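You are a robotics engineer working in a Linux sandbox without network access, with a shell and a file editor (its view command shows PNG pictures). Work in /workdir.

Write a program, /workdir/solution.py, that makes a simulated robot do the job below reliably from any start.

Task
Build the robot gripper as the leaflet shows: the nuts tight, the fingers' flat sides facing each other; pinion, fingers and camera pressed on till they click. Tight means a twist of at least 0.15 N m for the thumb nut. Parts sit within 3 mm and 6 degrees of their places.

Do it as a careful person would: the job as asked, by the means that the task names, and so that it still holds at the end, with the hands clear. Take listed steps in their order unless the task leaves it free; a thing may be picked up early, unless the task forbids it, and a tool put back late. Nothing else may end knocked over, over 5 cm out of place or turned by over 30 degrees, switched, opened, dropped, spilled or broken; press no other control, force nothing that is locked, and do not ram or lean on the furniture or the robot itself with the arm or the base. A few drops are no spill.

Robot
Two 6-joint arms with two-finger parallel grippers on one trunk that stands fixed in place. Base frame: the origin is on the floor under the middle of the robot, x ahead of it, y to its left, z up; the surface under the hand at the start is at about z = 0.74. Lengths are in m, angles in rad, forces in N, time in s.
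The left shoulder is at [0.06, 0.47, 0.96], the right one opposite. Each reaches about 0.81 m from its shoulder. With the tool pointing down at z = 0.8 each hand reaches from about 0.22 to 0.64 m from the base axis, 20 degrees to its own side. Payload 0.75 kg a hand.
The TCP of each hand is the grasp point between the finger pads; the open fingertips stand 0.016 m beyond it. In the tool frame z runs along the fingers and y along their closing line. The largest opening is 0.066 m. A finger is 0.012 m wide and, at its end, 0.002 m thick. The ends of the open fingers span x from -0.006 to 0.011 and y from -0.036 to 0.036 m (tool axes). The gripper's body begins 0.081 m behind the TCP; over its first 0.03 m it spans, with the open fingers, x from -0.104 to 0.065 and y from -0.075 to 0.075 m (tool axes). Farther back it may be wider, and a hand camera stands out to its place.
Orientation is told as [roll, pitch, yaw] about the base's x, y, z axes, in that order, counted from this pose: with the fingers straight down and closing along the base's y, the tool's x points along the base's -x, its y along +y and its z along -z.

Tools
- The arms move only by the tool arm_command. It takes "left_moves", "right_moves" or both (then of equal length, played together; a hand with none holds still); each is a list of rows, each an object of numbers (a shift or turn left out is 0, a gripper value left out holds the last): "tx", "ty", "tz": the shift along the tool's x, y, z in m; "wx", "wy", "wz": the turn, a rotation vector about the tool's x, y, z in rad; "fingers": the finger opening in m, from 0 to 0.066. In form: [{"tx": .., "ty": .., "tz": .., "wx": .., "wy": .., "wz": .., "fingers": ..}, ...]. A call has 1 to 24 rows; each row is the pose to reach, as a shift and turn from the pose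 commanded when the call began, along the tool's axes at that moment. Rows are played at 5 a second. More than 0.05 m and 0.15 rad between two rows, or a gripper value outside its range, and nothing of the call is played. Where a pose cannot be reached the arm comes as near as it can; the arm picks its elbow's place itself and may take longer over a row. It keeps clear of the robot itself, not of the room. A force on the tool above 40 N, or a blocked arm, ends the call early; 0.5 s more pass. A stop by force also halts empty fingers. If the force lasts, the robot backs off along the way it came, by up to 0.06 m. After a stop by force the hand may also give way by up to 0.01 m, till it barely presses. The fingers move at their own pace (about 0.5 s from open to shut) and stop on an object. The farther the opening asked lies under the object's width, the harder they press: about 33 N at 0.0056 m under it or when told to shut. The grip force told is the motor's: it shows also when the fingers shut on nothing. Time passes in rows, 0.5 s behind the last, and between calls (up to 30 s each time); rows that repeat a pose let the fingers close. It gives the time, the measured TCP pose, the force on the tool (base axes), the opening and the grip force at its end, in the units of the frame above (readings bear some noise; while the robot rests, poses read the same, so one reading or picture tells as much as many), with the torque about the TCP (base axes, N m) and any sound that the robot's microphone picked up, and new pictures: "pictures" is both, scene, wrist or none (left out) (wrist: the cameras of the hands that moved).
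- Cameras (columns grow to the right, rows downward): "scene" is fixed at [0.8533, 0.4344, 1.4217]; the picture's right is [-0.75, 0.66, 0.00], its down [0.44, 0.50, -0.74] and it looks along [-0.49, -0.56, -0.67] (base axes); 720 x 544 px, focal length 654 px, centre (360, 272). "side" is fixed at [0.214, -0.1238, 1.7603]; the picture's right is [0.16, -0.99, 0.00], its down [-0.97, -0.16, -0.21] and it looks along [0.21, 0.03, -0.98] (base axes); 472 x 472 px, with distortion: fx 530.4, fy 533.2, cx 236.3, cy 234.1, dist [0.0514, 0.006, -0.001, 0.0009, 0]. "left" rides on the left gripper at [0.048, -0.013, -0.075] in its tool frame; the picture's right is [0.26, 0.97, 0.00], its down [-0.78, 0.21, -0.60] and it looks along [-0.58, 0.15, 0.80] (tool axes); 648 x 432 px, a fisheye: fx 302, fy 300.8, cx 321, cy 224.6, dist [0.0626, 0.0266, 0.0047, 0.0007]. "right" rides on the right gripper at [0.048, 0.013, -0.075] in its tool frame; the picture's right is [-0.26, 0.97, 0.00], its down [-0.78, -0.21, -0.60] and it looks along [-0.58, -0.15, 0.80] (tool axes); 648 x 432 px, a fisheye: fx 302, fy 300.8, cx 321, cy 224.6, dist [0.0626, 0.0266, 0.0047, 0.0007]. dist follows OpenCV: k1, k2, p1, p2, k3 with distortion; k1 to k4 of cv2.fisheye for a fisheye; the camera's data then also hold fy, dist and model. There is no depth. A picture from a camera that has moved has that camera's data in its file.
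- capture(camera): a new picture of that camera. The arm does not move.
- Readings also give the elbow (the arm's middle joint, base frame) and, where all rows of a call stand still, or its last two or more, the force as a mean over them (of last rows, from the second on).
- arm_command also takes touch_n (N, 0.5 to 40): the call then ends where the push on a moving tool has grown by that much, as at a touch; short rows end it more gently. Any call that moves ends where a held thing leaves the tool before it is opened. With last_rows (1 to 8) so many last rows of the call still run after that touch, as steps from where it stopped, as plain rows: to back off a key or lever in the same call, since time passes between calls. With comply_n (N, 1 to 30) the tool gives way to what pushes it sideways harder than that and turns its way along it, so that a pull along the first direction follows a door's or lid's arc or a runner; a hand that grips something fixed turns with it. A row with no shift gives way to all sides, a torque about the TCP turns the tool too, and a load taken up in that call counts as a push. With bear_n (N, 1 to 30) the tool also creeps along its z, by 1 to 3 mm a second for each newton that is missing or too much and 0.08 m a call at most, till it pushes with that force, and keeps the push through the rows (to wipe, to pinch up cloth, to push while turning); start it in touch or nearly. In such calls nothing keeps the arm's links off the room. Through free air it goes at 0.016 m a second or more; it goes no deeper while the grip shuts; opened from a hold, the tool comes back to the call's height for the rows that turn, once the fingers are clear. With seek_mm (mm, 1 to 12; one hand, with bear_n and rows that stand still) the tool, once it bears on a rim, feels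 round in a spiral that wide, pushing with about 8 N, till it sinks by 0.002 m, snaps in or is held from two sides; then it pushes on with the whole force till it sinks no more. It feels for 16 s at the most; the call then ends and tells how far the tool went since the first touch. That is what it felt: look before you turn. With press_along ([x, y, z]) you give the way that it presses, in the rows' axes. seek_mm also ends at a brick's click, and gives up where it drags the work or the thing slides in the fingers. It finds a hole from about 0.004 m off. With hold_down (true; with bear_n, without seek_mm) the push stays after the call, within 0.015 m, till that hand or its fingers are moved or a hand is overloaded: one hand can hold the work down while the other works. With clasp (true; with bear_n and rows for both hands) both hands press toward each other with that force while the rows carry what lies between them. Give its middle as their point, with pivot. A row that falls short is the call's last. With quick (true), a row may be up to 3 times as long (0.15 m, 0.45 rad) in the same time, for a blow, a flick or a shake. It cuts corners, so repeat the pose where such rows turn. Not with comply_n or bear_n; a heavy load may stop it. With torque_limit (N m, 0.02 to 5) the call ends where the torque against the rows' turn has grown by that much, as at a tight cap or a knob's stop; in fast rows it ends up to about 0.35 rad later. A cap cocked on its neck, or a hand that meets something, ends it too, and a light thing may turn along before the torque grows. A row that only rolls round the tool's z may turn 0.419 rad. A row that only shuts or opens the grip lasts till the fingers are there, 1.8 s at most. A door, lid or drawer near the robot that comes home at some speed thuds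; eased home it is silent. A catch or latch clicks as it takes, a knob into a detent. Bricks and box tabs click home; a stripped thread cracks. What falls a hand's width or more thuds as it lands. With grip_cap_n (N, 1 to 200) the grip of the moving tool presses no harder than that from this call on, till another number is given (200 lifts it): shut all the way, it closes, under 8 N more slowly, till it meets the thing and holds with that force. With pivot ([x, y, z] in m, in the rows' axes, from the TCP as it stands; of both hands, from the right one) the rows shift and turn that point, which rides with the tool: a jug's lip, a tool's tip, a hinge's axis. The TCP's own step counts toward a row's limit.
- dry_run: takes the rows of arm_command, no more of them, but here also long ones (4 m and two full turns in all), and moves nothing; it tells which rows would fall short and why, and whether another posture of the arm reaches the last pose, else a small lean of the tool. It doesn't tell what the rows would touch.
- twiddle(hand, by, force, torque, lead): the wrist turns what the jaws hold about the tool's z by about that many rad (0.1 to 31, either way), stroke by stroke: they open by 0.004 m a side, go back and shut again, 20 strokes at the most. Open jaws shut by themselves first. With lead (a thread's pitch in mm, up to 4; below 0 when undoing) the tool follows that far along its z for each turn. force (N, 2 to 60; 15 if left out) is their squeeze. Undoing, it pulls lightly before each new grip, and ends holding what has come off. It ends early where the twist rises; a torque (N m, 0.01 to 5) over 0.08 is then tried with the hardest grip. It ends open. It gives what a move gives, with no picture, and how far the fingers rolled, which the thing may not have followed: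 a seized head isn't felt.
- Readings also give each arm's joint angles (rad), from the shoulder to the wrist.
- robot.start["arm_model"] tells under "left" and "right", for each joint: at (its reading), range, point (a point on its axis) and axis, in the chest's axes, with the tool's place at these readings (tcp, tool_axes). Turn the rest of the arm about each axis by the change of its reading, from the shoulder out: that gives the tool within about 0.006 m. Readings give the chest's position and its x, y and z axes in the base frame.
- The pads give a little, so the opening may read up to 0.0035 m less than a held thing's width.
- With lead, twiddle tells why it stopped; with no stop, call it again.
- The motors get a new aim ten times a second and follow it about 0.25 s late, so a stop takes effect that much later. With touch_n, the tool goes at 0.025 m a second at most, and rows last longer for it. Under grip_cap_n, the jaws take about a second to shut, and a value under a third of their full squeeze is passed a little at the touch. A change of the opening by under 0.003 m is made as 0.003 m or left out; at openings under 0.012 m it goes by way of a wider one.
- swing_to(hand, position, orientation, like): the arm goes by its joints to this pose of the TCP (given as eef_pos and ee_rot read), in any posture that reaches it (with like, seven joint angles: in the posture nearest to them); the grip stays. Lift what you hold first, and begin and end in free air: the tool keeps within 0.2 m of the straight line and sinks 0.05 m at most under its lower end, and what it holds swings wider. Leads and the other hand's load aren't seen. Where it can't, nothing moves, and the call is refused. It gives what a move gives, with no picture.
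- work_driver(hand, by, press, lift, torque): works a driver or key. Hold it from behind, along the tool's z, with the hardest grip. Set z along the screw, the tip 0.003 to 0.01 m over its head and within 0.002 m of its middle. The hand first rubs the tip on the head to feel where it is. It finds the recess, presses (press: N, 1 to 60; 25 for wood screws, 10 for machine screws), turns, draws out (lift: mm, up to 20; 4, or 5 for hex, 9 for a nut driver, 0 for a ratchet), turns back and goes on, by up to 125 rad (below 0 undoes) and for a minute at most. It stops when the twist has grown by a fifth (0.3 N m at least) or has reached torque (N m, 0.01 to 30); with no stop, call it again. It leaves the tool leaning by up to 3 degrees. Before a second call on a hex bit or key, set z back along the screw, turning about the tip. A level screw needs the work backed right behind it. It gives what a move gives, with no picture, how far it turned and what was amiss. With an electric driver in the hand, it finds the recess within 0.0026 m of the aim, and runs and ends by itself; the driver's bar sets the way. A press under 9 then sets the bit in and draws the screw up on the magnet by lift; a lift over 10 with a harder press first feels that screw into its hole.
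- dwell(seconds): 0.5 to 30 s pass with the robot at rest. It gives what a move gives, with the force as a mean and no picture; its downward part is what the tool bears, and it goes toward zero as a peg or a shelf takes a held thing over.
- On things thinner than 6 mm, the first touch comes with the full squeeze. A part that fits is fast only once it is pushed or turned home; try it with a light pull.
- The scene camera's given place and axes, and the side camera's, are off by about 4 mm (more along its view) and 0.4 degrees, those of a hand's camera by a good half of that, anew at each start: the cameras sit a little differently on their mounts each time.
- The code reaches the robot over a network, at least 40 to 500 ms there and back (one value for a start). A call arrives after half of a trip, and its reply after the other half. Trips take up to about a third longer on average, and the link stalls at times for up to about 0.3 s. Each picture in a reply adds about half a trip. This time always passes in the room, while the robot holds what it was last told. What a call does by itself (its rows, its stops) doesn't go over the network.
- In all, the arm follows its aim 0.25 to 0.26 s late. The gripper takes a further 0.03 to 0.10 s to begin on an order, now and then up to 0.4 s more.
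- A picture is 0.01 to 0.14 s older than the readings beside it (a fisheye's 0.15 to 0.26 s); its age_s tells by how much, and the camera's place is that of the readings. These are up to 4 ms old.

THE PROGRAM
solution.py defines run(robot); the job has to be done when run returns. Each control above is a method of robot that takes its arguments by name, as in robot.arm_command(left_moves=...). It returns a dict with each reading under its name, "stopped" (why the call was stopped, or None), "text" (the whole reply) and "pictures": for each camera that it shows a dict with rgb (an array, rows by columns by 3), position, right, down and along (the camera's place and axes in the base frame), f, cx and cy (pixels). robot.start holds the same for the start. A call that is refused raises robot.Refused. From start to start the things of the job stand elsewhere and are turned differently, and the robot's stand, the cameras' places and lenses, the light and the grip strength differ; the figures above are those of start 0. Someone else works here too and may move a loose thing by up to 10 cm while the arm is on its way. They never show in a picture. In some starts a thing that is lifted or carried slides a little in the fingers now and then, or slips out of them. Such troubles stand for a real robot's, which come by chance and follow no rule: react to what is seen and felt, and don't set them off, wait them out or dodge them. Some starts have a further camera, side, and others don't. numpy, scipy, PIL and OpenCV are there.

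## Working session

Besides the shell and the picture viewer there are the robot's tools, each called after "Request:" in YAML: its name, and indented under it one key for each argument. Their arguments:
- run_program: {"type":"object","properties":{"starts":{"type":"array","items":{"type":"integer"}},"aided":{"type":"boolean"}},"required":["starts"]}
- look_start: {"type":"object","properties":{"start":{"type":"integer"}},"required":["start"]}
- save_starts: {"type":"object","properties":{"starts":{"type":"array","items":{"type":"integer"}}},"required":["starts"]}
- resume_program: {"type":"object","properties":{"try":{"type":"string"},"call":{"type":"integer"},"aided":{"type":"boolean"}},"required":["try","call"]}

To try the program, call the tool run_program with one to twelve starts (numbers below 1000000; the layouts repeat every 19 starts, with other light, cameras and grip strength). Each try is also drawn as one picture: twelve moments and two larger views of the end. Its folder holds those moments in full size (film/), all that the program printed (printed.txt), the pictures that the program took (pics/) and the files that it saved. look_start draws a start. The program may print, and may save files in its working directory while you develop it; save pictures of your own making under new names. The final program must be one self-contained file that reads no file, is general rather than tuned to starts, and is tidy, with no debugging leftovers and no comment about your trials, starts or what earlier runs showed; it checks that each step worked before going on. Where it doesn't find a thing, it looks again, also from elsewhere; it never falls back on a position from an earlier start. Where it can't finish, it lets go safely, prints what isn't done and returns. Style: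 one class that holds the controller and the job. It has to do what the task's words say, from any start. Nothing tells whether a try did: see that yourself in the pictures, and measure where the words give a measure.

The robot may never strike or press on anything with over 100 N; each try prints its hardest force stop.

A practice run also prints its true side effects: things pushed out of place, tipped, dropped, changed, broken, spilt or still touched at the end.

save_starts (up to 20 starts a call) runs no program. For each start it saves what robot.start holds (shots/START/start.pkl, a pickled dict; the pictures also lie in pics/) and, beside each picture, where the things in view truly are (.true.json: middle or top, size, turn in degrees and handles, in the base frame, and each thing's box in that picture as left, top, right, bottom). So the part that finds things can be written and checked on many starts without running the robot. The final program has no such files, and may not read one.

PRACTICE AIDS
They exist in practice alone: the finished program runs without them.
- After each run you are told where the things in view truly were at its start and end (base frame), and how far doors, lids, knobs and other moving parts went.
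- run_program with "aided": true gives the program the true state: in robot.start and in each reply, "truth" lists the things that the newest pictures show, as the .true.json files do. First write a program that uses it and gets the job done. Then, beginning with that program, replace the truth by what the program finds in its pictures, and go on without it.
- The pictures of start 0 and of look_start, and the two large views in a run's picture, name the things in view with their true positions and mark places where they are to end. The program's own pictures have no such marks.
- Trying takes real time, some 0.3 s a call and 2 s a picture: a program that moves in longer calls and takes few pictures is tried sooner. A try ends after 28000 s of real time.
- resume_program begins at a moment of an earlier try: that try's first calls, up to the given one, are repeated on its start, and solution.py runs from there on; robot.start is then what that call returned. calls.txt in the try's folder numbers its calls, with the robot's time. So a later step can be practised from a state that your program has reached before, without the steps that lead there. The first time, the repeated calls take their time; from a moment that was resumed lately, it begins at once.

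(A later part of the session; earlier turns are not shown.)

```bash
cd /workdir && sed -n 480,930p tmp/final.py
```

```text
    return Rec(inside=(like * inner_seen).sum() / (inner_seen.sum() + 5), seen=inner_seen.sum() / (inner.sum() + 1),
               outside=(like * band_seen).sum() / (band_seen.sum() + 5))


# ---------------------------------------------------------------- the arm

UPPER_ARM, FOREARM, HAND = 0.30594, 0.3, 0.1998
FLANGE = np.array([[0, 0, 1], [0, 1, 0], [-1, 0, 0]], float)
DOWN = np.diag([-1.0, 1.0, -1.0])
WIDEST = 0.066
BENCH_EDGE = np.array([0.135, 0, -0.09])
PADS = np.array([2.5, 0, 12]) * MM
ARM_SAG, HAND_SAG = np.array([[0, 0.04, 0.032, 0, 0, 0], [0, 0.002, 0, 0.008, 0.0065, 0]])
FRICTION, LOAD_FRICTION = np.array([[0.0024, 0, 0.007, 0.003, 0.0033, 0.0027], [0, 0.029, 0, 0, 0, 0]])
STIFFNESS = np.array([50, 265, 227, 78, 40, 10.0])


def spins(axis, angles):
    """Rotation matrices about a coordinate axis for an array of angles."""
    i, j = (axis + 1) % 3, (axis + 2) % 3
    R = np.zeros(np.shape(angles) + (3, 3))
    R[..., axis, axis] = 1
    R[..., i, i] = R[..., j, j] = np.cos(angles)
    R[..., j, i] = np.sin(angles)
    R[..., i, j] = -R[..., j, i]
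    return R


def forward(shoulder, q):
    """Tool poses for joint angles (..., 6)."""
    upper = spins(2, q[..., 0]) @ spins(1, q[..., 1])
    fore = upper @ spins(1, q[..., 2])
    hand = fore @ spins(0, q[..., 3]) @ spins(1, q[..., 4]) @ spins(0, q[..., 5])
    M = np.zeros(q.shape[:-1] + (4, 4))
    M[..., :3, :3] = hand @ FLANGE
    M[..., :3, 3] = shoulder + UPPER_ARM * upper[..., 0] + FOREARM * fore[..., 0] + HAND * hand[..., 0]
    M[..., 3, 3] = 1
    return M


def backward(shoulder, M):
    """Joint angles for tool poses (..., 4, 4); beyond its reach the arm comes out straight."""
    w = M[..., :3, 3] - HAND * M[..., :3, 2] - shoulder
    d = np.linalg.norm(w, axis=-1)
    waist = np.arctan2(w[..., 1], w[..., 0])
    elbow = np.arccos(np.clip((d * d - UPPER_ARM ** 2 - FOREARM ** 2) / (2 * UPPER_ARM * FOREARM), -1, 1))
    lift = -np.arcsin(w[..., 2] / d) - np.arctan2(FOREARM * np.sin(elbow), UPPER_ARM + FOREARM * np.cos(elbow))
    W = spins(1, -lift - elbow) @ spins(2, -waist) @ M[..., :3, :3] @ FLANGE.T
    return np.stack([waist, lift, elbow, np.arctan2(W[..., 1, 0], -W[..., 2, 0]),
                     np.arccos(np.clip(W[..., 0, 0], -1, 1)), np.arctan2(W[..., 0, 1], W[..., 0, 2])], -1)


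def jacobian(shoulder, q, point):
    """Shift of a point that rides with the tool, and the tool's turn, per radian of each joint."""
    M = forward(shoulder, q + np.vstack([np.zeros(6), 1e-6 * np.eye(6)]))
    D = (M[1:] @ inverse(M[0]) - np.eye(4)) * 1e6
    return np.vstack([(D @ np.r_[point, 1])[:, :3].T, D[:, 2, 1], D[:, 0, 2], D[:, 1, 0]])


def leads(arm, q):
    """How far the commands have to lead the joints in a posture: against the arm's weight, and against friction."""
    J = jacobian(arm.shoulder, q, move(forward(arm.shoulder, q), (0, 0, -HAND)))
    hand = np.cross(J[3:].T, forward(arm.shoulder, q)[:3, 2])[:, 2]
    return ARM_SAG * J[2] + HAND_SAG * hand, FRICTION + LOAD_FRICTION * np.abs(J[2] + 0.1 * hand)


def strain(arm, q):
    """A cost of postures that grows toward the arm's limits and is infinite beyond them."""
    elbow, bend, rolls = q[..., 2], q[..., 4], np.abs(q - arm.zero)[..., [3, 5]]
    allowed = ((elbow > 0.3) & (elbow < 2.6) & (bend > 0.2) & (bend < 2.0) & (rolls[..., 0] < 2.0)
               & (rolls[..., 1] < 2.92) & (np.abs(q[..., 0]) < 1.6) & (q[..., 1] - arm.zero[1] < -0.17))
    cost = sum(np.maximum(0, excess) ** 2 for excess in (
        (0.7 - elbow) * 2.5, (0.55 - elbow) * 7, (0.6 - bend) * 2.5, rolls[..., 1] - 2.5))
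    return np.where(allowed, cost, np.inf)


def read_pose(reply, name):
    return pose(Rotation.from_euler('xyz', reply[name + '_ee_rot']).as_matrix() @ DOWN, reply[name + '_eef_pos'])


JAW = make_shape([(outline(-21, 20, 5.4, 24, -38), outline(-1.7, 7.8, 0, 2, 16.3)),
                  (outline(-26, 28, 6.6, 27, -47), outline(-21, 21.5, 5.4, 26, -38)),
                  (outline(-29, 26, 7.5, 28, -60), outline(-26, 28, 6.6, 27, -47)),
                  block(-30, 20, 7.5, 28, -81, -60)], step=2)
PALM = make_shape([block(-32, 32, -75, 75, -130, -81), block(30, 65, -35, 35, -130, -78),
                   (outline(-112, -30, -26, 26, -130), outline(-104, -30, -26, 26, -92)),
                   block(-28, 28, -30, 30, -225, -130)], step=8)
JAW_EDGES = (np.array([[(-2.05, 0.11, 16.6), (-23.08, 5.89, -42.53)], [(-1.23, -0.04, 17.3), (5.06, 0.12, 17.64)],
                       [(7.77, 2.14, 18.47), (16.78, 19.98, -24.94)], [(2.03, 2.06, -0.98), (8.7, 5.53, -35.36)],
                       [(8.68, 6.01, -40.6), (14.56, 7.1, -47.03)], [(-5.43, 7.29, -54.61), (12.2, 7.73, -54.46)],
                       [(0.2, 2.4, -4.48), (-15.78, 6.73, -49.56)]]) + (0.15, 0, -1.15)) * MM


def jaw_poses(opening):
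    return [pose(np.diag([1.0, s, 1.0]), [0, s * opening / 2, 0]) for s in (1, -1)]


def fit_mount(views, told):
    """The hand camera's pose in the tool's axes, from the edges of the open fingers in its pictures."""
    along = np.linspace(0, 1, 14)[:, None, None]
    line = (JAW_EDGES[:, 0] * (1 - along) + JAW_EDGES[:, 1] * along).transpose(1, 0, 2).reshape(-1, 3)
    way = np.repeat(unit(JAW_EDGES[:, 1] - JAW_EDGES[:, 0]), 14, 0)
    points = np.vstack([move(N, line) for N in jaw_poses(WIDEST)])
    tangents = np.vstack([way @ N[:3, :3].T for N in jaw_poses(WIDEST)])
    edge, prior = np.arange(len(points)) // 14, np.diag(1 / np.repeat([0.003, 0.003], 3) ** 2)
    best = None
    for guess in itertools.product((0, 0.004, -0.004), repeat=3):
        x = np.r_[guess, 0, 0, 0]
        for sigma in (10, 7, 5, 4, 3, 2, 1.5, 1, 1):
            back = inverse(told @ twist(x))
            P, known, pull, support = move(back, points), prior.copy(), -prior @ x, 0
            for view in views:
                px, normal, gain = edge_lines(view, P, tangents @ back[:3, :3].T)
                offset, weight = edge_offsets(view, px, normal, edge, sigma)
                weight = (weight ** (4 if sigma > 3 else 1)) * in_picture(view, P)[1] / (1 + (offset / (0.6 * sigma)) ** 2)
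                J = -np.hstack([gain, np.cross(P, gain)])
                known += J.T @ (J * weight[:, None]) / len(views)
                pull += J.T @ (weight * offset) / len(views)
                support += weight.mean() / len(views)
            x = x + np.linalg.solve(known, pull)
        if best is None or support > best.support:
            best = Rec(pose=told @ twist(x), known=known, support=support)
    return best


# ---------------------------------------------------------------- the kit

MAT_TOP, MAT_THICKNESS = 0.75, 0.01
MAT_LOW, MAT_HIGH = np.array([-0.185, -0.36]), np.array([0.115, 0.36])
WORK_LOW, WORK_HIGH = np.array([-0.21, -0.46]), np.array([0.2, 0.46])
RAIL_TOP = 0.012
STUDS = [(x, y) for x in (22.5, -22.5) for y in (62, -62)]
X, Y = np.eye(3)[:2]
LEVEL_SPREAD, LEANING_SPREAD = (0.004, 0.004, 0.0015, 0.02, 0.02, 0.2), (0.006, 0.006, 0.006, 0.12, 0.12, 0.2)
REGRIP, SLANT_WIDTH = 1.5, 0.016
SLANTS = [0] + [sign * angle for angle in (0.2, 0.35, 0.5, 0.6, 0.7, 0.8) for sign in (1, -1)]
PEG, WORKING_PLAY, FINAL_PLAY = np.array([0, 32, 74.5]) * MM, 3.5 * MM, 1.5 * MM
PITCH, NUT_RUN, NUT_GRIP, NUT_OPENING, STROKE_STEP, TIGHT = 0.001, 0.0062, 0.011, 0.031, 0.13, 0.26
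NUT_HELD = (0.016, 0.0235)


def base_shape():
    solids = [block(-30, 30, -74, 74, 0, 6, 4), block(-62, -29, -16, 16, 0, 6)]
    solids += frame((-15.4, 15.4, -36.9, 14.9), (-12.4, 12.4, -33.9, 11.9), 6, 18)
    solids += frame((-57.1, -40.8, -10.2, 10.2), (-53.2, -44.7, -6.25, 6.25), 6, 20)
    solids += [rod(x, y, 6, 6, 42) for x, y in STUDS]
    red = make_shape(solids, step=1.5, colours=('red',))
    for x, y in STUDS:
        a, b = np.sign([x, y])
        solids += [rod(x, y, 2.9, 42, 67.4), rod(x, y, 2.9, 67.4, 68.4, 2),
                   block(*sorted([a * 30.4, a * 38.4]), *sorted([b * 56.4, b * 74.4]), 0, 8),
                   block(*sorted([a * 12.4, a * 38.4]), *sorted([b * 74.4, b * 82.4]), 0, 8)]
    return make_shape(solids, step=1.5, colours=('red', 'white')), red


def fixture_shapes():
    """What is fixed on the mat: the holders of the keepers, the camera and the fingers, and what lies flat."""
    solids = dict(rails=[block(30, 106, y - 4, y + 4, 0, 12) for y in (180, 260)], socket=[block(-24, -6, 309, 331, 0, 14)],
                  pegs=[block(-34.5, -27, y - 3.7, y + 3.7, 0, 8) for y in (-155, -210)],
                  flat=[block(-127, -111, y - 11, y + 11, 0, 1) for y in (-152, -262)] + [block(-180, -162, -67, 67, 0, 0.5)])
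    return Rec(**{name: make_shape(own, step=3, colours=('white', 'grey', 'black')) for name, own in solids.items()})


def before_leaflet(points):
    """How far points in the base's axes stay from the leaflet, which leans back behind the middle of the mat."""
    return np.maximum((0.15 - points[..., 0]) * 0.92 + (points[..., 2] + MAT_THICKNESS) * 0.39, np.abs(points[..., 1]) - 0.25)


def part_shapes():
    rim = outline(-30, 30, -74, 74, 0, 4)
    ends = [np.vstack([rim[:10], [[-30, 52, 0], [30, 52, 0]]]), np.vstack([rim[10:], [[30, -52, 0], [-30, -52, 0]]])]
    track = [block(-30, 30, -74, 74, 0, 4, 4), block(17.3, 30, -53, 53, 4, 15), block(-30, -17.3, -53, 53, 4, 15),
             block(-9, 9, -53, 53, 4, 8)] + [(e + [0, 0, 4], e + [0, 0, 15]) for e in ends]
    track_holes = [(circle(x, y, z, 3.4), s) for x, y in STUDS for z, s in ((15, 1), (0, -1))]
    return {
        'servo': make_shape([block(-11.9, 11.9, -22.4, 22.4, 0, 33.9, 1), rod(0, 11, 4, 33.9, 45), rod(0, 11, 2.9, 45, 50.6)],
                            [(circle(x, y, 34.2, 1.5, 12), 1) for x in (9, -9) for y in (19.5, -19.5)]),
        'track': make_shape(track, track_holes + [(circle(0, 0, 8, 5.3), 1), (circle(0, 0, 0, 5.3), -1)], 1.5),
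        'pinion': make_shape([rod(0, 0, 10.35, 0, 6.6), rod(0, 0, 6.35, 6.6, 15.8)], [(circle(0, 0, 0, 3.15), -1)]),
        'rack': make_shape([block(9.3, 17, 0, 62, 0, 10), block(-8, 9.3, 0, 20, 4, 10), block(-8, 8, 0, 20, 10, 18),
                            block(-3.8, 3.8, 5.2, 14.8, 18, 29)]),
        'keeper': make_shape([block(-7.5, 7.5, -74, 74, 0, 4, 3.5)],
                             [(circle(0, y, z, 3.4), s) for y in (62, -62) for z, s in ((4, 1), (0, -1))], 1.5),
        'nut': make_shape([rod(0, 0, 10.7, 4, 16), rod(0, 0, 6.5, 0, 4)],
                          [(circle(0, 0, 16, 3.1), 1), (circle(0, 0, 0, 3.1), -1)]),
        'finger': make_shape([block(-8, 8, -9, 9, 0, 11.8), (outline(-8, 8, -9, 9, 11.8), outline(-8, 8, -9, -0.1, 48)),
                              block(-5.45, 5.45, -6.9, -2.1, 48, 64.8)], [(outline(-4, 4, -5, 5, 0), -1)]),
        'pad': make_shape([block(-8.8, 8.8, -5.8, 5.8, 0.1, 21.8)]),
        'camera': make_shape([block(-10.75, 10.75, -12.8, 12.8, 11.5, 34.3, 1.2), block(-4, 4, -6, 6, 0, 11.5),
                              rod(0, 0, 6.9, 34.3, 42.9)], [(circle(0, 0, 42.9, 4.6), 1)]),
    }


def make_kit():
    """Each kind of part: its colours, its count, the turns that leave it alike, and its holds.

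    A hold is a point (mm), the line along which the fingers close, the width there (mm) and a cost;
    holds that cost 1 or more serve only to move a part on the mat."""
    half, full = [np.eye(3), rot_z(np.pi)], [rot_z(a) for a in np.arange(24) * np.pi / 12]
    dark = ('grey', 'black', 'white')
    kinds = [
        Rec(name='servo', colours=('black',) + dark, count=1, alike=half[:1],
            holds=[((0, y, z), X, 24, abs(y) / 40 + (z - 23) / 20) for y in (-10, 0, 10) for z in (23, 30)]
            + [((0, 0, 23), Y, 45, 0.1), ((0, 0, 30), Y, 45, 0.5), ((0, -10, 17), UP, 34, 1)]),
        Rec(name='track', colours=('white',), count=1, alike=half,
            holds=[((0, y, z), X, 60, (y / 40) ** 2 + (z - 8) / 12) for y in (-39, -20, 0, 20, 39) for z in (8, 13)]),
        Rec(name='pinion', colours=('orange', 'yellow'), count=1, alike=full,
            holds=[((0, 0, 13), X, 13, 0), ((0, 0, 15.5), X, 13, 0.1), ((0, 0, 5.5), X, 20, 0.9), ((0, 0, 2), X, 20, 1),
                   ((0, 0, 8), UP, 16, 1.5)]),
        Rec(name='rack', colours=('blue',), count=2, alike=half[:1],
            holds=[((0, 10, 13), Y, 20, 0), ((0, 10, 17), Y, 20, 0.3), ((0, 10, 17.5), X, 16, 0.3),
                   ((0, 10, 24), X, 7.6, 0.5), ((0, 10, 24), Y, 9.6, 0.5), ((-5, 10, 11), Y, 20, 0.5), ((6, 10, 8), Y, 20, 1)]
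            + [((13.15, y, 7), X, 7.7, 1) for y in (32, 52)] + [((13.15, y, 5), UP, 10, 1) for y in (32, 52)]),
        Rec(name='keeper', colours=('white',), count=2, alike=half + [rot_x(np.pi), rot_y(np.pi)],
            holds=[((0, y, z), X, 15, (y / 60) ** 2 + abs(y) / 300 + cost)
                   for y in (-48, -15, 0, 15, 48) for z, cost in ((3.5, 0), (0.5, 0), (5, 0.3), (-1, 0.3))]),
        Rec(name='nut', colours=('yellow', 'orange'), count=4, alike=full,
            holds=[((0, 0, 10), X, 21.5, 0), ((0, 0, 14), X, 21.5, 0.4), ((0, 0, 6), X, 21.5, 1), ((0, 0, 8), UP, 16, 1.5)]),
        Rec(name='finger', colours=('red',), count=2, alike=half[:1],
            holds=[((0, -3, z), X, 16, abs(z - 25) / 40) for z in (8, 15, 25, 35, 44)]
            + [((0, 0, 8), Y, 18, 1), ((0, -4.5, 56), X, 10.9, 1), ((0, -4.5, 56), Y, 4.8, 1)]),
        Rec(name='pad', colours=('black',) + dark, count=2, alike=half,
            holds=[((0, 0, z), line, width, cost + abs(z - 11) / 15) for z in (6, 11, 16)
                   for line, width, cost in ((X, 18, 0), (Y, 12, 0.2))]
            + [((0, y, 11), X, 18, 0.5) for y in (-3, 3)] + [((0, 0, 11), UP, 22, 1.5)]),
        Rec(name='camera', colours=dark, count=1, alike=half,
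            holds=[((0, 0, z), line, width, abs(z - 22) / 20) for z in (17, 22, 30) for line, width in ((Y, 26), (X, 22))]),
    ]
    shapes = part_shapes()
    for kind in kinds:
        kind.shape = kind.core = kind.hull = shapes[kind.name]
        if kind.name == 'pinion':
            kind.core = make_shape([rod(0, 0, 9, 0, 2), rod(0, 0, 6, 2, 16)])
            kind.hull = make_shape([rod(0, 0, 10.35, 0, 8), rod(0, 0, 6.35, 8, 16)])
        kind.shape.colours, kind.colour = kind.colours, kind.colours[0]
        kind.centre = centre_of(kind.core)
        kind.round = len(kind.alike) == len(full)
        looks = kind.alike + [rot_x(np.pi), rot_y(np.pi)] * (kind.name == 'pad')
        kind.alike, kind.looks_alike = (np.array([pose(R, kind.shape.middle - R @ kind.shape.middle) for R in turns])
                                        for turns in (kind.alike, looks))
        kind.rests = distinct(kind, resting_ups(kind.core), 0.1)
        kind.ups = np.array([N[:3, :3] @ up for up in kind.rests for N in kind.alike])
        kind.stands = kind.rests[:1] + [up for up in kind.rests[1:] if kind.round and abs(up[2]) < 0.3
                                        or footing(kind, turn_onto(up, UP), unit(circle(0, 0, 0, 1))).min() > 0.2]
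        kind.leans = distinct(kind, spread_directions(110), 0.22)
        kind.edge_count = mean_edge_count(kind.shape)
        kind.upright = 3 if kind.name == 'nut' else 1.5
        kind.dip, kind.drop = (2.5 * MM, 3 * MM) if kind.name == 'keeper' else (0, 0)
        kind.clicks, kind.snug = kind.name in ('pinion', 'finger', 'camera'), kind.name in ('camera', 'pad')
        kind.forces = (14, 21, 27, 32, 36, 36) if kind.clicks else {'keeper': (), 'pad': (12, 22)}.get(kind.name, (10,))
        kind.play = (8 if kind.name == 'rack' else 2.8) * MM
        kind.grips = None
    return {kind.name: kind for kind in kinds}


def mean_edge_count(shape):
    """How many edge points a picture of a shape shows on average."""
    counts = []
    for way in spread_directions(12):
        f1, f2 = shape.n1 @ way, shape.n2 @ way
        facing = np.where(shape.kind == 1, f1 * f2 < 0, np.maximum(f1, f2) > 0.03)
        counts.append((~blocked(shape, shape.middle + way, shape.points[facing])).sum())
    return np.mean(counts)


def spread_directions(n):
    z, a = 1 - (2 * np.arange(n) + 1) / n, np.arange(n) * np.pi * (3 - np.sqrt(5))
    return np.stack([np.sqrt(1 - z * z) * np.cos(a), np.sqrt(1 - z * z) * np.sin(a), z], -1)


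def centre_of(shape):
    cloud = np.stack(np.meshgrid(*np.linspace(shape.low, shape.high, 25)[1::2].T), -1).reshape(-1, 3)
    return cloud[depth_in(shape, cloud) > 0].mean(0)


def resting_ups(shape):
    """The directions, in a shape's axes, that point up when it rests on a level surface."""
    centre = centre_of(shape)
    faces = np.unique(ConvexHull(shape.corners).equations.round(6), axis=0)
    heights = -(faces[:, :3] @ centre + faces[:, 3])
    feet = centre + faces[:, :3] * heights[:, None]
    stable = (feet @ faces[:, :3].T + faces[:, 3]).max(1) < 1e-6
    return -faces[stable, :3][np.argsort(faces[stable, 2])]


def at_rest(kind, M):
    return (kind.ups @ M[2, :3]).max() > 0.995


def footing(kind, R, ways):
    """How far a part that rests turned by R can be tilted toward each of some level directions before it topples."""
    corners = (kind.core.corners - kind.centre) @ R.T
    low = corners[:, 2].min()
    return np.arctan2((corners[corners[:, 2] < low + 0.05 * MM] @ ways.T).max(0), -low)


def tipped(kind, M, grips):
    """For each grip, a pose on one edge from which a part tips to its rest at M, and that keeps the hand more upright."""
    shape, fingers = kind.shape, (M @ grips)[:, :3, 2]
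    ways = unit(fingers * (1, 1, 0))
    angles = np.clip(np.arccos(np.clip(-fingers[:, 2], -1, 1)) - 0.5, 0, 0.55 * np.maximum(footing(kind, M[:3, :3], ways), 0))
    poses = np.tile(M, (len(grips), 1, 1))
    poses[:, :3, :3] = Rotation.from_rotvec(np.cross(UP, ways) * angles[:, None]).as_matrix() @ M[:3, :3]
    poses[:, :2, 3] = (move(M, shape.middle) - poses[:, :3, :3] @ shape.middle)[:, :2]
    poses[:, 2, 3] = move(M, shape.corners)[:, 2].min() - (poses[:, 2, :3] @ shape.corners.T).min(1)
    return poses


def distinct(kind, ups, angle):
    kept = []
    for up in ups:
        if all((kind.alike[:, :3, :3] @ up @ other).max() < np.cos(angle) for other in kept):
            kept.append(up)
    return kept


def turn_onto(a, b):
    """The shortest rotation that takes direction a to direction b."""
    axis = np.cross(a, b)
    if np.linalg.norm(axis) < 1e-6:
        return np.eye(3) if a @ b > 0 else turn(np.pi * unit(np.cross(a, X if abs(a[0]) < 0.9 else Y)))
    return turn(unit(axis) * np.arctan2(np.linalg.norm(axis), a @ b))


def laid(shape, R, xy, floor):
    """The pose of a shape turned by R, with its middle over xy, that just touches a floor."""
    return pose(R, np.r_[xy - (R @ shape.middle)[:2], floor - (shape.corners @ R[2]).min()])


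def postures(kind, ups, steps):
    """Rotations that bring each of these directions up, at so many headings; of alike ones only one."""
    out = []
    for up in ups:
        same = int((kind.alike[:, :3, :3] @ up @ up > 0.9999).sum())
        out += [rot_z(2 * np.pi * i / steps) @ turn_onto(up, UP) for i in range(max(1, steps // same))]
    return out


def distance_between(a, A, b, B, reach=0.02):
    """The distance between two shapes at poses A and B (negative inside each other), counted up to a reach."""
    least = reach
    if np.linalg.norm(move(A, a.middle) - move(B, b.middle)) < a.radius + b.radius + reach:
        D = inverse(A) @ B
        for shape, points in ((a, move(D, b.points)), (b, move(inverse(D), a.points))):
            points = points[((points > shape.low - least) & (points < shape.high + least)).all(1)]
            if len(points):
                least = min(least, -depth_in(shape, points).max())
    return least


def grips_of(kind):
    """All ways to hold a part: the tool's pose in the part's axes, the part's width there, and a cost."""
    if kind.grips is None:
        found = []
        for (point, line, width, cost), sign, a in itertools.product(kind.holds, (1, -1), np.radians(np.arange(0, 360, 7.5))):
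            z = turn(line * a) @ (X if line[2] else -UP)
            R = np.stack([np.cross(sign * line, z), sign * line, z], 1)
            grip = pose(R, np.array(point) * MM - R @ PADS)
            if distance_between(PALM, grip, kind.hull, np.eye(4)) > 3 * MM and all(
                    distance_between(JAW, grip @ N, kind.hull, np.eye(4), 0.002) > 0.3 * MM for N in jaw_poses((width + 2) * MM)):
                turns = kind.alike[:12] if kind.round and not line[2] else [np.eye(4)]
                found += [(N @ grip, width * MM, cost) for N in turns]
        poses, widths, costs = map(np.array, zip(*found))
        kind.grips = Rec(poses=poses, widths=widths, costs=costs.astype(np.float32))
    return kind.grips


def unlike(kind, A, B):
    """The angle between two poses of a part, short of the turns that leave its outline alike."""
    traces = np.einsum('ij,nji->n', A[:3, :3].T @ B[:3, :3], kind.looks_alike[:, :3, :3])
    return float(np.arccos(np.clip((traces.max() - 1) / 2, -1, 1)))


def steps_of_leaflet():
    """The leaflet's steps: the kind of part, its pose in the base's axes, how deep it goes on (mm), and its slider.

    A slider is a rack with its finger and pad; it is free to move along the track."""
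    half = rot_z(np.pi)
    steps = [('servo', None, (0, -11, 6), 12, 0), ('track', None, (0, 0, 42), 26.4, 0), ('pinion', None, (0, 0, 51), 5.6, 0),
             ('rack', None, (0, -42, 46), 11, -1), ('rack', half, (0, 42, 46), 11, 1),
             ('keeper', None, (22.5, 0, 57), 11.4, 0), ('keeper', None, (-22.5, 0, 57), 11.4, 0)]
    steps += [('nut', None, (x, y, 61.5), 6.9, 0) for x, y in STUDS]
    steps += [('finger', half, (0, -32, 65), 10, -1), ('finger', None, (0, 32, 65), 10, 1),
              ('pad', None, (0, -27.5, 113.2), 16.3, -1), ('pad', None, (0, 27.5, 113.2), 16.3, 1),
              ('camera', None, (-49, 0, 8.5), 11.5, 0)]
    return [Rec(number=number, name=name, place=pose(R, np.array(p) * MM), depth=depth * MM, slider=slider,
                part=None, done=False, doubts=0, turned=0) for number, (name, R, p, depth, slider) in enumerate(steps)]


# ---------------------------------------------------------------- the controller and the job

class GripperBuilder:
    """Moves the arms, keeps track of the parts and works through the leaflet."""

    def __init__(self, robot):
        self.robot = robot
        self.kit = make_kit()
        self.base_shape, self.base_red = base_shape()
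        self.fixtures = fixture_shapes()
        self.base = None
        self.parts = []
        self.sounds, self.trouble = '', None
        self.decoys = []
        self.rng = np.random.default_rng(0)
        self.steps = steps_of_leaflet()
        start, self.arms = robot.start, []
        for name, side in (('right', -1), ('left', 1)):
            read = read_pose(start, name)
            self.arms.append(Rec(
                name=name, side=side, aim=read, anchored=False, zero=np.zeros(6), load=None, parked=False, gain=np.ones(3, np.float32),
                shoulder=np.add(start['chest position'], start['arm_model'][name]['point'][1]),
                mount=inverse(read) @ place_of(start['pictures'][name]), lens=lens_of(start['pictures'][name]),
                picture_size=np.shape(start['pictures'][name]['rgb'])[:2]))
        self.take_readings(start)

    # ------------------------------------------------------------ moving

    def take_readings(self, reply):
        self.reply = reply
        for arm in self.arms:
            arm.read = read_pose(reply, arm.name)
            arm.q = backward(arm.shoulder, arm.read) + arm.zero
            arm.tool = forward(arm.shoulder, arm.q)
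            arm.opening = reply[arm.name + '_opening']
            arm.force = np.array(reply[arm.name + '_ft_force'])

    def anchor(self, arm):
        """Tell the arm to rest where it is; after that its commanded pose is known exactly."""
        aim = forward(arm.shoulder, arm.q - arm.zero + leads(arm, arm.q)[0])
        angles = Rotation.from_matrix(aim[:3, :3] @ DOWN.T).as_euler('xyz')
        try:
            self.take_readings(self.robot.swing_to(hand=arm.name, position=aim[:3, 3].tolist(), orientation=angles.tolist(),
                                                   like=self.reply[arm.name + '_joint angles']))
            arm.anchored = not self.reply['stopped']
        except self.robot.Refused:
            arm.anchored = False
        arm.aim = aim if arm.anchored else arm.read

    def lag(self, arm):
        """How far each joint's command lies ahead of the joint."""
        return backward(arm.shoulder, arm.aim) + arm.zero - arm.q

    def send(self, arm, aims, fingers=None, **options):
        """Command these joint angles, one a row; gives the reason if the robot stopped short."""
        aims = np.array(aims) - arm.zero
        aims[:, 2] = np.maximum(aims[:, 2], 0.15)
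        poses = [arm.aim]
        for M in forward(arm.shoulder, aims):
            last, step = poses[-1], twist_of(inverse(poses[-1]) @ M)
            n = int(max(np.linalg.norm(step[:3]) / 0.048, np.linalg.norm(step[3:]) / 0.145)) + 1
            poses += [last @ twist(step * i / n) for i in range(1, n)] + [M]
```

```bash
cd /workdir && sed -n 930,1380p tmp/final.py
```

```text
            poses += [last @ twist(step * i / n) for i in range(1, n)] + [M]
        del poses[0]
        while poses:
            back = inverse(arm.aim)
            chunk = list(itertools.takewhile(lambda M: angle_of(back @ M) < 3, poses[:24]))
            del poses[:len(chunk)]
            rows = [dict(zip(('tx', 'ty', 'tz', 'wx', 'wy', 'wz'), map(float, twist_of(back @ M)))) for M in chunk]
            if fingers is not None:
                rows[0]['fingers'] = float(np.clip(fingers, 0, WIDEST))
            wanted = {key: value for key, value in options.items() if not poses or key != 'pictures'}
            self.take_readings(self.robot.arm_command(**{arm.name + '_moves': rows}, **wanted))
            self.sounds += self.reply['text']
            arm.aim = chunk[-1]
            stopped = self.reply['stopped'] or ('a row fell short' if 'short by' in self.reply['text'] else None)
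            if stopped:
                self.anchor(arm)
            if arm.load and arm.opening < 0.3 * arm.load.width:
                self.lose_load(arm)
            if stopped:
                return stopped
        return None

    def lose_load(self, arm):
        name, arm.load = arm.load.kind.name, None
        raise RuntimeError(f'the {name} slipped out of the fingers')

    def drive(self, arm, aims, **options):
        """Command joint angles on a move that should run to its end."""
        stopped = self.send(arm, aims, **options)
        if stopped:
            raise RuntimeError(f'the {arm.name} arm was stopped: {stopped}')

    def aims_along(self, arm, path, rest=0):
        """The commands that take the joints through a path, leading each by what friction and sag hold it back."""
        q, (sag, friction), aims = arm.q, leads(arm, arm.q), []
        drag = np.clip(self.lag(arm) - sag, -friction, friction)
        for goal in path:
            sag, friction = leads(arm, goal)
            drag = drag + (friction * np.sign(goal - q) - drag) * np.minimum(1, np.abs(goal - q) / 0.002)
            aims.append(goal + sag + drag)
            q = goal
        return aims + aims[-1:] * rest

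    def follow(self, arm, path, rest=0, **options):
        self.drive(arm, self.aims_along(arm, path, rest), **options)

    def relax(self, arm, **options):
        """Take all push off the hand."""
        self.drive(arm, [arm.q + leads(arm, arm.q)[0]] * 2, **options)

    def straight(self, arm, start, goal, pace):
        """Joint angles along a straight line of the tool, at most pace metres apart."""
        way, spin = goal[:3, 3] - start[:3, 3], turn_vector(goal[:3, :3] @ start[:3, :3].T)
        n = max(2, int(max(np.linalg.norm(way), np.linalg.norm(spin) * 0.2) / pace) + 1)
        poses = [pose(turn(spin * s) @ start[:3, :3], start[:3, 3] + way * s) for s in np.arange(1, n + 1) / n]
        return list(backward(arm.shoulder, np.array(poses)))

    def glide(self, arm, goal, pace=0.008, **options):
        self.follow(arm, self.straight(arm, arm.tool, goal, pace), **options)

    def work_fingers(self, arm, opening, **options):
        """Open or shut the fingers while the arm stays as it is commanded."""
        self.drive(arm, [arm.q + self.lag(arm)], fingers=opening, **options)

    def raised(self, arm, tool, height):
        """A tool pose lifted by a height, and drawn in as far as the arm's reach asks."""
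        wrist = tool[:3, 3] - HAND * tool[:3, 2] - arm.shoulder
        reach = max(np.linalg.norm(wrist), 0.598)
        out = min(np.hypot(*wrist[:2]), np.sqrt(reach ** 2 - (wrist[2] + height) ** 2))
        return shift(np.r_[unit(wrist[:2]) * out - wrist[:2], height]) @ tool

    def sweep(self, arm, a, b):
        """Joint angles on a gently starting and ending move between two postures."""
        share = np.linspace(0, 1, 41)
        poses = forward(arm.shoulder, a + (b - a) * share[:, None])
        steps = [max(np.linalg.norm(B[:3, 3] - A[:3, 3]) / 0.04, angle_of(A[:3, :3].T @ B[:3, :3]) / 0.135)
                 for A, B in zip(poses, poses[1:])]
        length = np.r_[0, np.cumsum(steps) + 1e-9 * np.arange(1, 41)]
        n = int(length[-1]) + 3
        paces = np.minimum(1, 0.4 * np.minimum(np.arange(1, n + 1), np.arange(n, 0, -1)))
        return [a + (b - a) * s for s in np.interp(np.cumsum(paces) / paces.sum() * length[-1], length, share)]

    def travel(self, arm, goal, fingers=None, rest=0, **options):
        """Bring the tool to a pose by the lowest way that clears everything."""
        if not arm.parked:
            self.make_room(arm)
        if not arm.anchored:
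            self.anchor(arm)
        things, opening = self.obstacles(), arm.opening if fingers is None else fingers
        ends = [self.clearance(arm, M, opening, things) for M in (arm.tool, goal)]
        for height in (0, 0.015, 0.03, 0.05, 0.07, 0.1, 0.13, 0.17):
            level = min(arm.tool[2, 3], goal[2, 3]) + height
            above = [self.raised(arm, M, max(level - M[2, 3], min(height, 0.03) * (gap < 0.012)))
                     for M, gap in zip((arm.tool, goal), ends)]
            middle = self.sweep(arm, *backward(arm.shoulder, np.array(above)))
            checked = np.vstack([middle, (np.array(middle[1:]) + middle[:-1]) / 2])
            if all(self.clearance(arm, M, opening, things) > 0.011 for M in forward(arm.shoulder, checked)):
                break
        rise, sink = [self.straight(arm, A, B, 0.02) if abs(A[2, 3] - B[2, 3]) > MM else []
                      for A, B in ((arm.tool, above[0]), (above[1], goal))]
        self.follow(arm, rise + middle + sink, rest, fingers=fingers, **options)

    def make_room(self, arm):
        """Park the other arm at its own side."""
        for other in self.arms:
            if other is not arm and not other.parked:
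                self.park(other)

    def park(self, arm):
        arm.parked = True
        self.travel(arm, pose(DOWN, arm.shoulder + (0.26, -0.04 * arm.side, 0.02)))

    def use(self, arm):
        self.make_room(arm)
        arm.parked = False
        return arm

    # ------------------------------------------------------------ what is in the way

    def obstacles(self, without=None):
        things = [(part.kind.shape, part.pose) for part in self.parts if part is not without]
        fixed = (self.base_shape, self.fixtures.rails, self.fixtures.socket, self.fixtures.pegs)
        return things + [(shape, self.base) for shape in fixed if self.base is not None]

    def floor_under(self, points):
        """The height of the mat, or beside it of the table, under points."""
        if self.base is None:
            return np.full(np.shape(points)[:-1], MAT_TOP)
        local = (np.asarray(points)[..., :2] - self.base[:2, 3]) @ self.base[:2, :2]
        on_mat = ((local > MAT_LOW) & (local < MAT_HIGH)).all(-1)
        return self.base[2, 3] - MAT_THICKNESS * ~on_mat

    def room_above_table(self, points):
        """How far points stay from the table, from the robot's own bench and from the leaflet."""
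        bench = (points - self.arms[0].shoulder - BENCH_EDGE)[..., ::2].max(-1)
        room = np.minimum(points[..., 2] - self.floor_under(points), bench)
        if self.base is not None:
            room = np.minimum(room, before_leaflet(move(inverse(self.base), points)))
        return room.min(-1)

    def clearance(self, arm, tool, opening, things, loaded=True, dip=0):
        """The least distance of the hand, and of what it holds, from the table and from these things."""
        bodies = [(JAW, tool @ N) for N in jaw_poses(opening)] + [(PALM, tool)]
        if loaded and arm.load:
            bodies.append((arm.load.kind.shape, tool @ arm.load.hold))
        least = min(0.02, *(self.room_above_table(move(M, shape.corners)) + dip for shape, M in bodies))
        spheres = np.array([[*move(B, b.middle), b.radius] for b, B in things]).reshape(-1, 4)
        for a, A in bodies:
            middles = (spheres[:, :3] - A[:3, 3]) @ A[:3, :3]
            apart = np.linalg.norm(middles - np.clip(middles, a.low, a.high), axis=1) - spheres[:, 3]
            for k in np.flatnonzero(apart < least):
                least = min(least, distance_between(a, A, *things[k], max(least, MM)))
        return least

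    # ------------------------------------------------------------ looking

    def hand_view(self, arm, picture=None):
        """The hand camera's picture, with its true place, its colours balanced and the fingers masked."""
        view = make_view(picture or self.reply['pictures'][arm.name])
        view.arm, view.read, view.opening = arm, arm.read, arm.opening
        self.settle_view(view)
        self.balance(view, arm.gain)
        arm.gain = view.gain
        return view

    def settle_view(self, view):
        arm = view.arm
        view.tool = forward(arm.shoulder, backward(arm.shoulder, view.read) + arm.zero)
        view.camera = view.tool @ arm.mount
        view.covers = [(JAW, inverse(arm.mount) @ N, 0.7 * MM) for N in jaw_poses(view.opening)]

    def balance(self, view, fallback):
        """Scale the colours so that the mat has its usual one."""
        view.gain = fallback
        if self.base is not None:
            grid = np.stack([*np.meshgrid(*np.linspace(MAT_LOW, MAT_HIGH, 50).T), np.zeros((50, 50))], -1)
            rgb, free = self.pixels_at(view, move(self.base, grid))
            rgb = rgb[free & (rgb.min(-1) > 50) & (rgb[..., 2] > 1.03 * rgb[..., 0]) & (rgb[..., 2] < 2 * rgb[..., 0])]
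            if len(rgb) > 30:
                view.gain = MAT_COLOUR / np.median(rgb, axis=0)

    def pixels_at(self, view, grid):
        """The picture's colours at a grid of points, and which of them are in sight."""
        points = move(inverse(view.camera), grid)
        px, free = in_picture(view, points)
        for shape, N, margin in view.covers:
            back = inverse(N)
            free[free] = ~blocked(shape, back[:3, 3], move(back, points[free]), -2 * margin)
        return sample(view.image, px), free

    def look_from(self, arm, tool, **options):
        self.travel(self.use(arm), tool, rest=1, pictures='wrist', **options)
        return self.hand_view(arm)

    def look_again(self, arm):
        self.work_fingers(arm, None, pictures='wrist')
        return self.hand_view(arm)

    def viewpoints(self, arm, target, distance, ray, leans=(0, 0.2, 0.4, 0.6), sways=(0,)):
        """Reachable tool poses whose camera sees a target along a ray of the tool's axes, with their costs."""
        out = unit((target - arm.shoulder) * (1, 1, 0))
        poses, costs = [], []
        for lean, sway, yaw in itertools.product(leans, sways, np.arange(24) * np.pi / 12):
            R = turn(np.cross(out, UP) * lean + out * sway) @ rot_z(yaw) @ DOWN
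            poses.append(pose(R, target - R @ (unit(ray) * distance + arm.mount[:3, 3])))
            costs.append(lean ** 2 + sway ** 2 + 4 * max(0, (R @ unit(ray))[2] + 0.75))
        q = backward(arm.shoulder, np.array(poses))
        costs = costs + strain(arm, q) + 0.1 * np.abs(q - arm.q)[:, 5]
        return [(costs[i], poses[i]) for i in np.argsort(costs) if np.isfinite(costs[i])]

    def is_roomy(self, arm, tool, gap=0.015):
        return self.clearance(arm, tool, WIDEST, self.obstacles()) > gap

    # ------------------------------------------------------------ the base and the arms' true geometry

    def red_spots(self, view):
        """Places on the table, largest first, where a picture shows enough red to be the base."""
        xs, ys = np.arange(0.2, 0.66, 0.002), np.arange(-0.45, 0.45, 0.002)
        grid = np.stack([*np.meshgrid(xs, ys), np.full((len(ys), len(xs)), MAT_TOP + 0.008)], -1)
        rgb, free = self.pixels_at(view, grid)
        mask = cv2.morphologyEx(((likeness(rgb, 'red') > 0.5) & free).astype(np.uint8), cv2.MORPH_OPEN, np.ones((3, 3)))
        count, _, stats, middles = cv2.connectedComponentsWithStats(mask)
        spots = [(stats[i, 4], np.array([xs[0] + 0.002 * middles[i, 0], ys[0] + 0.002 * middles[i, 1], MAT_TOP]))
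                 for i in range(1, count) if stats[i, 4] > 700]
        return [spot for _, spot in sorted(spots, key=lambda item: -item[0])]

    def base_candidates(self):
        """Where the base may be: by the fixed cameras first, then by the hands' from several places."""
        for arm in self.arms:
            self.park(arm)
        for camera in ('scene', 'side'):
            if camera in self.robot.start['pictures']:
                yield from self.red_spots(make_view(self.robot.capture(camera=camera)['pictures'][camera]))[:2]
        for arm, y in itertools.product(self.arms, (0.1, 0.25)):
            yield from self.red_spots(self.look_from(arm, pose(DOWN, (0.42, y * arm.side, 0.95))))[:2]

    def sight_base(self, view, guess, slack):
        """The base's pose as one picture shows it, searched within some slack of a guess."""
        starts = [guess]
        if slack:
            half = 1.15 * self.base_red.radius
            patch = make_patch(view, view.camera, move(guess, self.base_red.middle), half + slack, int(80 * (1 + slack / half)))
            turns = [guess @ pose(rot_z(a)) for a in np.linspace(-7, 7, 13) * slack]
            starts = [shift(way) @ M for _, M, way in match_outlines(patch, 'red', self.base_red, turns, 80)[:2]]
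        sights, spread, fits = [(view, view.camera)], np.repeat([0.003 + slack / 3, 0.01 + slack * 2], 3), []
        for M in starts:
            if slack:
                M = fit([(self.base_red, np.eye(4))], M, sights, spread, (10, 8, 6, 6, 4, 3), 'red').pose
            fits.append(fit([(self.base_shape, np.eye(4))], M, sights, spread, (3, 2, 2, 1.5, 1, 1)))
        return max(fits, key=lambda found: found.support)

    def calibrate(self):
        """Find the base, and from views of it the zeros of both arms' joints and the places of their cameras."""
        sightings = []
        for spot in self.base_candidates():
            self.base = shift(spot)
            arms = sorted(self.arms, key=lambda arm: np.linalg.norm(arm.shoulder - spot))
            if all(self.calibrate_arm(arm, sightings) for arm in arms):
                return
            self.base, sightings = None, []
        raise RuntimeError('the base was not found')

    def calibrate_arm(self, arm, sightings):
        views, taken = [], []
        for attempt in range(11):
            first = not any(s.arm is arm for s in sightings)
            target = move(self.base, (-0.008, 0, 0.015))
            choices = self.viewpoints(arm, target, 0.26 if first else 0.21, (-0.2, 0, 1), sways=(0, -0.35, 0.35))
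            for i, (cost, M) in enumerate(choices):
                novelty = min([np.abs(backward(arm.shoulder, M) - q)[3:] @ (1, 1, 0.6) for q in taken], default=0)
                choices[i] = (cost - 2 * min(novelty, 1.0), M)
            tool = next(M for _, M in sorted(choices, key=lambda item: item[0])
                        if self.is_roomy(arm, M, 0.019) and M[2, 3] > MAT_TOP + 0.11)
            views.append(self.look_from(arm, tool, fingers=WIDEST))
            taken.append(arm.q)
            if attempt in (0, 2, 5):
                arm.by_fingers = fit_mount(views, inverse(arm.read) @ place_of(self.reply['pictures'][arm.name]))
                arm.mount = arm.by_fingers.pose
                self.settle_view(views[-1])
            found = self.sight_base(views[-1], self.base, 0.06 if first else 0.015)
            if found.support > 0.35 and found.count > 400:
                sightings.append(Rec(arm=arm, q=arm.q - arm.zero, base=inverse(views[-1].camera) @ found.pose))
                self.solve_geometry(sightings)
            elif attempt >= 2 and first:
                return False
            if sum(s.arm is arm for s in sightings) >= 7:
                break
        return True

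    def solve_geometry(self, sightings):
        arms = [arm for arm in self.arms if any(s.arm is arm for s in sightings)]
        origin = self.base[:2, 3].copy()

        def unpack(x):
            base = pose(rot_z(x[3]), np.r_[origin + x[:2], MAT_TOP + x[2]])
            return base, [(arm, x[4 + 12 * k:10 + 12 * k], x[10 + 12 * k:16 + 12 * k]) for k, arm in enumerate(arms)]

        def misfit(x):
            base, unknowns = unpack(x)
            errors = [x[:4] / (0.02, 0.02, 0.001, 0.05)]
            for arm, zero, mount in unknowns:
                own = [s for s in sightings if s.arm is arm]
                D = inverse(base) @ forward(arm.shoulder, np.array([s.q for s in own]) + zero) @ (
                    arm.by_fingers.pose @ twist(mount)) @ np.array([s.base for s in own])
                errors += [D[:, :3, 3].ravel() / 0.0004, Rotation.from_matrix(D[:, :3, :3]).as_rotvec().ravel() / 0.002,
                           zero / (0.02, 0.01, 0.01, 0.05, 0.05, 0.05), np.linalg.cholesky(arm.by_fingers.known).T @ mount]
            return np.concatenate(errors)

        x = np.concatenate([np.zeros(4)] + [np.r_[arm.zero, np.zeros(6)] for arm in arms])
        x = least_squares(misfit, least_squares(misfit, x, x_scale=0.01).x, loss='soft_l1', f_scale=2, x_scale=0.01).x
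        self.base, unknowns = unpack(x)
        for arm, zero, mount in unknowns:
            arm.zero, arm.mount = zero, arm.by_fingers.pose @ twist(mount)
        self.take_readings(self.reply)

    # ------------------------------------------------------------ finding the loose parts

    def known_things(self, without=None):
        return self.obstacles(without) + [(self.fixtures.flat, self.base)]

    def blots(self, view, colour, masks):
        """Blots of a colour that are not on these things: a point behind each one's middle, its radius and its area."""
        mask = likeness(view.image[::2, ::2] * view.gain, colour) > 0.2
        cells = np.argwhere(mask)
        eye, ways = view.camera[:3, 3], rays(view.lens, cells[:, ::-1] * 2.0) @ view.camera[:3, :3].T
        lengths = (self.base[2, 3] - eye[2]) / np.minimum(ways[:, 2], -0.05)
        ground = eye + ways * lengths[:, None]
        local = move(inverse(self.base), ground)
        keep = (lengths < 0.45) & ((local[:, :2] > WORK_LOW) & (local[:, :2] < WORK_HIGH)).all(1) & (before_leaflet(local) > -0.01)
        keep &= in_picture(view, move(inverse(view.camera), ground))[1]
        for shape, M in [(shape, view.camera @ N) for shape, N, _ in view.covers] + masks:
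            back = inverse(M)
            keep[keep] = ~blocked(shape, move(back, eye), move(back, ground[keep]), -1.5 * MM)
        mask[tuple(cells[~keep].T)] = False
        count, labels = cv2.connectedComponents(cv2.morphologyEx(mask.astype(np.uint8), cv2.MORPH_OPEN, np.ones((2, 2))))
        found = []
        for label in range(1, count):
            own = labels[tuple(cells.T)] == label
            if own.any():
                way, length = unit(ways[own].max(0) + ways[own].min(0)), lengths[own].mean()
                found.append(Rec(view=view, point=eye + way * length, area=own.sum() * (2 * length / view.lens.f[0]) ** 2,
                                 radius=np.linalg.norm(ways[own] - way, axis=1).max() * length, cost=length / -way[2]))
        return found

    def ground_under(self, kind, points):
        """Under each of some points, the height of what a loose part could rest on."""
        floor, eye = self.floor_under(points), points.mean(0) + 5 * UP
        if kind.name == 'keeper':
            floor = floor + RAIL_TOP * (np.abs(move(inverse(self.base), points) - self.fixtures.rails.middle)[:, :2] < 0.044).all(1)
        fixed = [(shape, self.base) for shape in (self.base_red, self.fixtures.rails, self.fixtures.socket)]
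        fixed += [(part.kind.shape, part.pose) for part in self.parts if part.step]
        share = entries(fixed, eye, np.c_[points[:, :2], floor] - eye).min(0)
        return eye[2] + (floor - eye[2]) * np.minimum(share, 1)

    def on_ray(self, kind, turns, eye, point):
        """For each of some rotations, the pose of a part that rests on the ground with its middle on a ray."""
        shape, way, poses = kind.shape, (point - eye) / (point - eye)[2], []
        levels = self.base[2, 3] + np.arange(0.1, -0.012, -0.002)
        ground = self.ground_under(kind, eye + way * (levels - eye[2])[:, None])
        for R in turns:
            height = (R @ shape.middle)[2] - (shape.corners @ R[2]).min()
            floor = ground[np.argmax(np.r_[(levels - height)[:-1] <= ground[:-1], True])]
            poses.append(laid(shape, R, (eye + way * (floor + height - eye[2]))[:2], floor))
        return poses

    def lies_level(self, kind, M):
        """Whether nothing under a part is higher than the ground round its centre, so that it cannot be leaning."""
        around = np.array([X, -X, Y, -Y]) * 0.004
        rim = self.ground_under(kind, (move(M, kind.shape.points[::4])[:, None] + around).reshape(-1, 3))
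        return self.ground_under(kind, move(M, kind.centre) + 1.5 * around).min() > rim.max() - 2 * MM

    def masks_for(self, kind, M, others):
        """Of some things, those to be left out of a part's picture; if it lies high up, only those of its colour."""
        low = move(M, kind.shape.corners)[:, 2].min() < self.base[2, 3] + 0.004
        return [(shape, N) for shape, N in others if low or kind.colour in shape.colours]

    def rate(self, view, kind, found, others):
        """How surely a fit shows the part: by the blot that it fills and by the edges that it explains."""
        seen = contrast(view, view.camera, kind.shape, found.pose, kind.colour, self.masks_for(kind, found.pose, others))
        edges = 0.4 + (found.support - 0.4) * found.count / kind.edge_count
        likely = 0.03 * ((kind.alike[:, :3, 2] @ found.pose[2, :3]).max() > 0.95) - 0.04 * (not at_rest(kind, found.pose))
        return (0.3 * seen.inside - 0.3 * seen.outside + 0.6 * edges) * min(1, 0.3 + seen.seen) + likely

    def identify(self, view, kind, point, slack, ups, others, most=6):
        """The poses, best first, in which a part may lie near a point with one of these directions up."""
        shape, eye, size = kind.shape, view.camera[:3, 3], 40 if kind.shape.radius < 0.03 else 56
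        poses = self.on_ray(kind, postures(kind, ups, 12 * int(1.5 + shape.radius / 0.018)), eye, point)
        half = 1.25 * shape.radius
        patch = make_patch(view, view.camera, move(poses[0], shape.middle), half + slack, int(size * (1 + slack / half)),
                           self.masks_for(kind, poses[0], others))
        matches, tried = match_outlines(patch, kind.colour, shape, poses, size), []
        upright = [match for match in matches if match[1][2, 2] > 0.95]
        reverse = [match for match in upright if match[1][:2, 0] @ upright[0][1][:2, 0] < -0.5]
        for _, M, way in upright[:1] + reverse[:1] + matches:
            rivals = [other for other, _ in tried if np.abs(other[2, :3] - M[2, :3]).max() < 0.01]
            if len(tried) < most and len(rivals) < 2 and all(unlike(kind, M, other) > 0.5 for other, _ in tried):
                tried.append((M, way))
        found = []
        for M, way in tried:
            M, = self.on_ray(kind, [M[:3, :3]], eye, move(M, shape.middle) + way)
            level = ups is kind.rests and self.lies_level(kind, M)
            found.append(self.refit(view, kind, M, LEVEL_SPREAD if level else LEANING_SPREAD, others))
        return sorted(found, key=lambda item: -item.score)

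    def refit(self, view, kind, M, spread, others):
        wide = 3.0 + 0.002 * view.lens.f[0] / np.linalg.norm(M[:3, 3] - view.camera[:3, 3])
        found = fit([(kind.shape, np.eye(4))], M, [(view, view.camera)], spread, (wide, 4, 3, 3, 2, 1.5, 1, 1), kind.colour, others)
        return Rec(kind=kind, pose=found.pose, score=self.rate(view, kind, found, others), support=found.support,
                   eye=view.camera[:3, 3], step=None, failures=0, shunned=[], handy=False)

    def take_stock(self, views):
        """Add the loose parts that these views show and that are not known yet: first beside known things, then on them."""
        for on_things, kind in itertools.product((False, True), sorted(self.kit.values(), key=lambda kind: -kind.shape.radius)):
            if not self.lacking(kind):
                continue
            sides = np.sort(kind.shape.high - kind.shape.low)
            usual, doubtful = 0.8 * sides[2] * np.mean(sides[:2]), []
            masks = [(shape, M) for shape, M in self.known_things() if not on_things or kind.colour in shape.colours]
            blots = [blot for view in views for blot in self.blots(view, kind.colour, masks) if 0.2 < blot.area / usual < 4]
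            for blot in sorted(blots, key=lambda blot: blot.cost + 0.2 * abs(np.log(blot.area / usual)))[:8 + 4 * kind.count]:
                known = self.known_things()
                explained = any(blocked(shape, move(inverse(M), blot.view.camera[:3, 3]), move(inverse(M), blot.point[None]))[0]
                                for shape, M in known if shape is kind.shape)
                if self.lacking(kind) and not explained:
                    slack = max(0.008, blot.radius - 0.5 * kind.shape.radius)
                    part = self.identify(blot.view, kind, blot.point, slack, kind.rests, known, 4)[0]
                    if part.score > 0.82:
                        self.admit(part)
                    elif part.score > (0.3 if on_things else 0.5):
                        doubtful.append(part)
            for part in sorted(doubtful, key=lambda part: self.doubt(part) - part.score):
                if on_things or not self.doubt(part):
                    self.admit(part)

    def doubt(self, part):
        """How often a close look found no such part at this place."""
        middle = move(part.pose, part.kind.shape.middle)
        return sum(kind is part.kind and np.linalg.norm(middle - point) < 0.02 for kind, point in self.decoys)

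    def lacking(self, kind):
        return kind.count - sum(part.kind is kind for part in self.parts)

    def admit(self, part):
        """Take a part on the list, unless all of its kind are there or something else fills its place."""
        shape, middle = part.kind.shape, move(part.pose, part.kind.shape.middle)
        if self.lacking(part.kind) and before_leaflet(move(inverse(self.base), middle)) > -0.005 and all(
                distance_between(shape, part.pose, other, M) > -4 * MM and np.linalg.norm(middle - move(M, other.middle)) > 0.012
                for other, M in self.obstacles() if other is not self.fixtures.rails and other is not self.fixtures.pegs):
            self.parts.append(part)

    def survey_poses(self, low, high):
```

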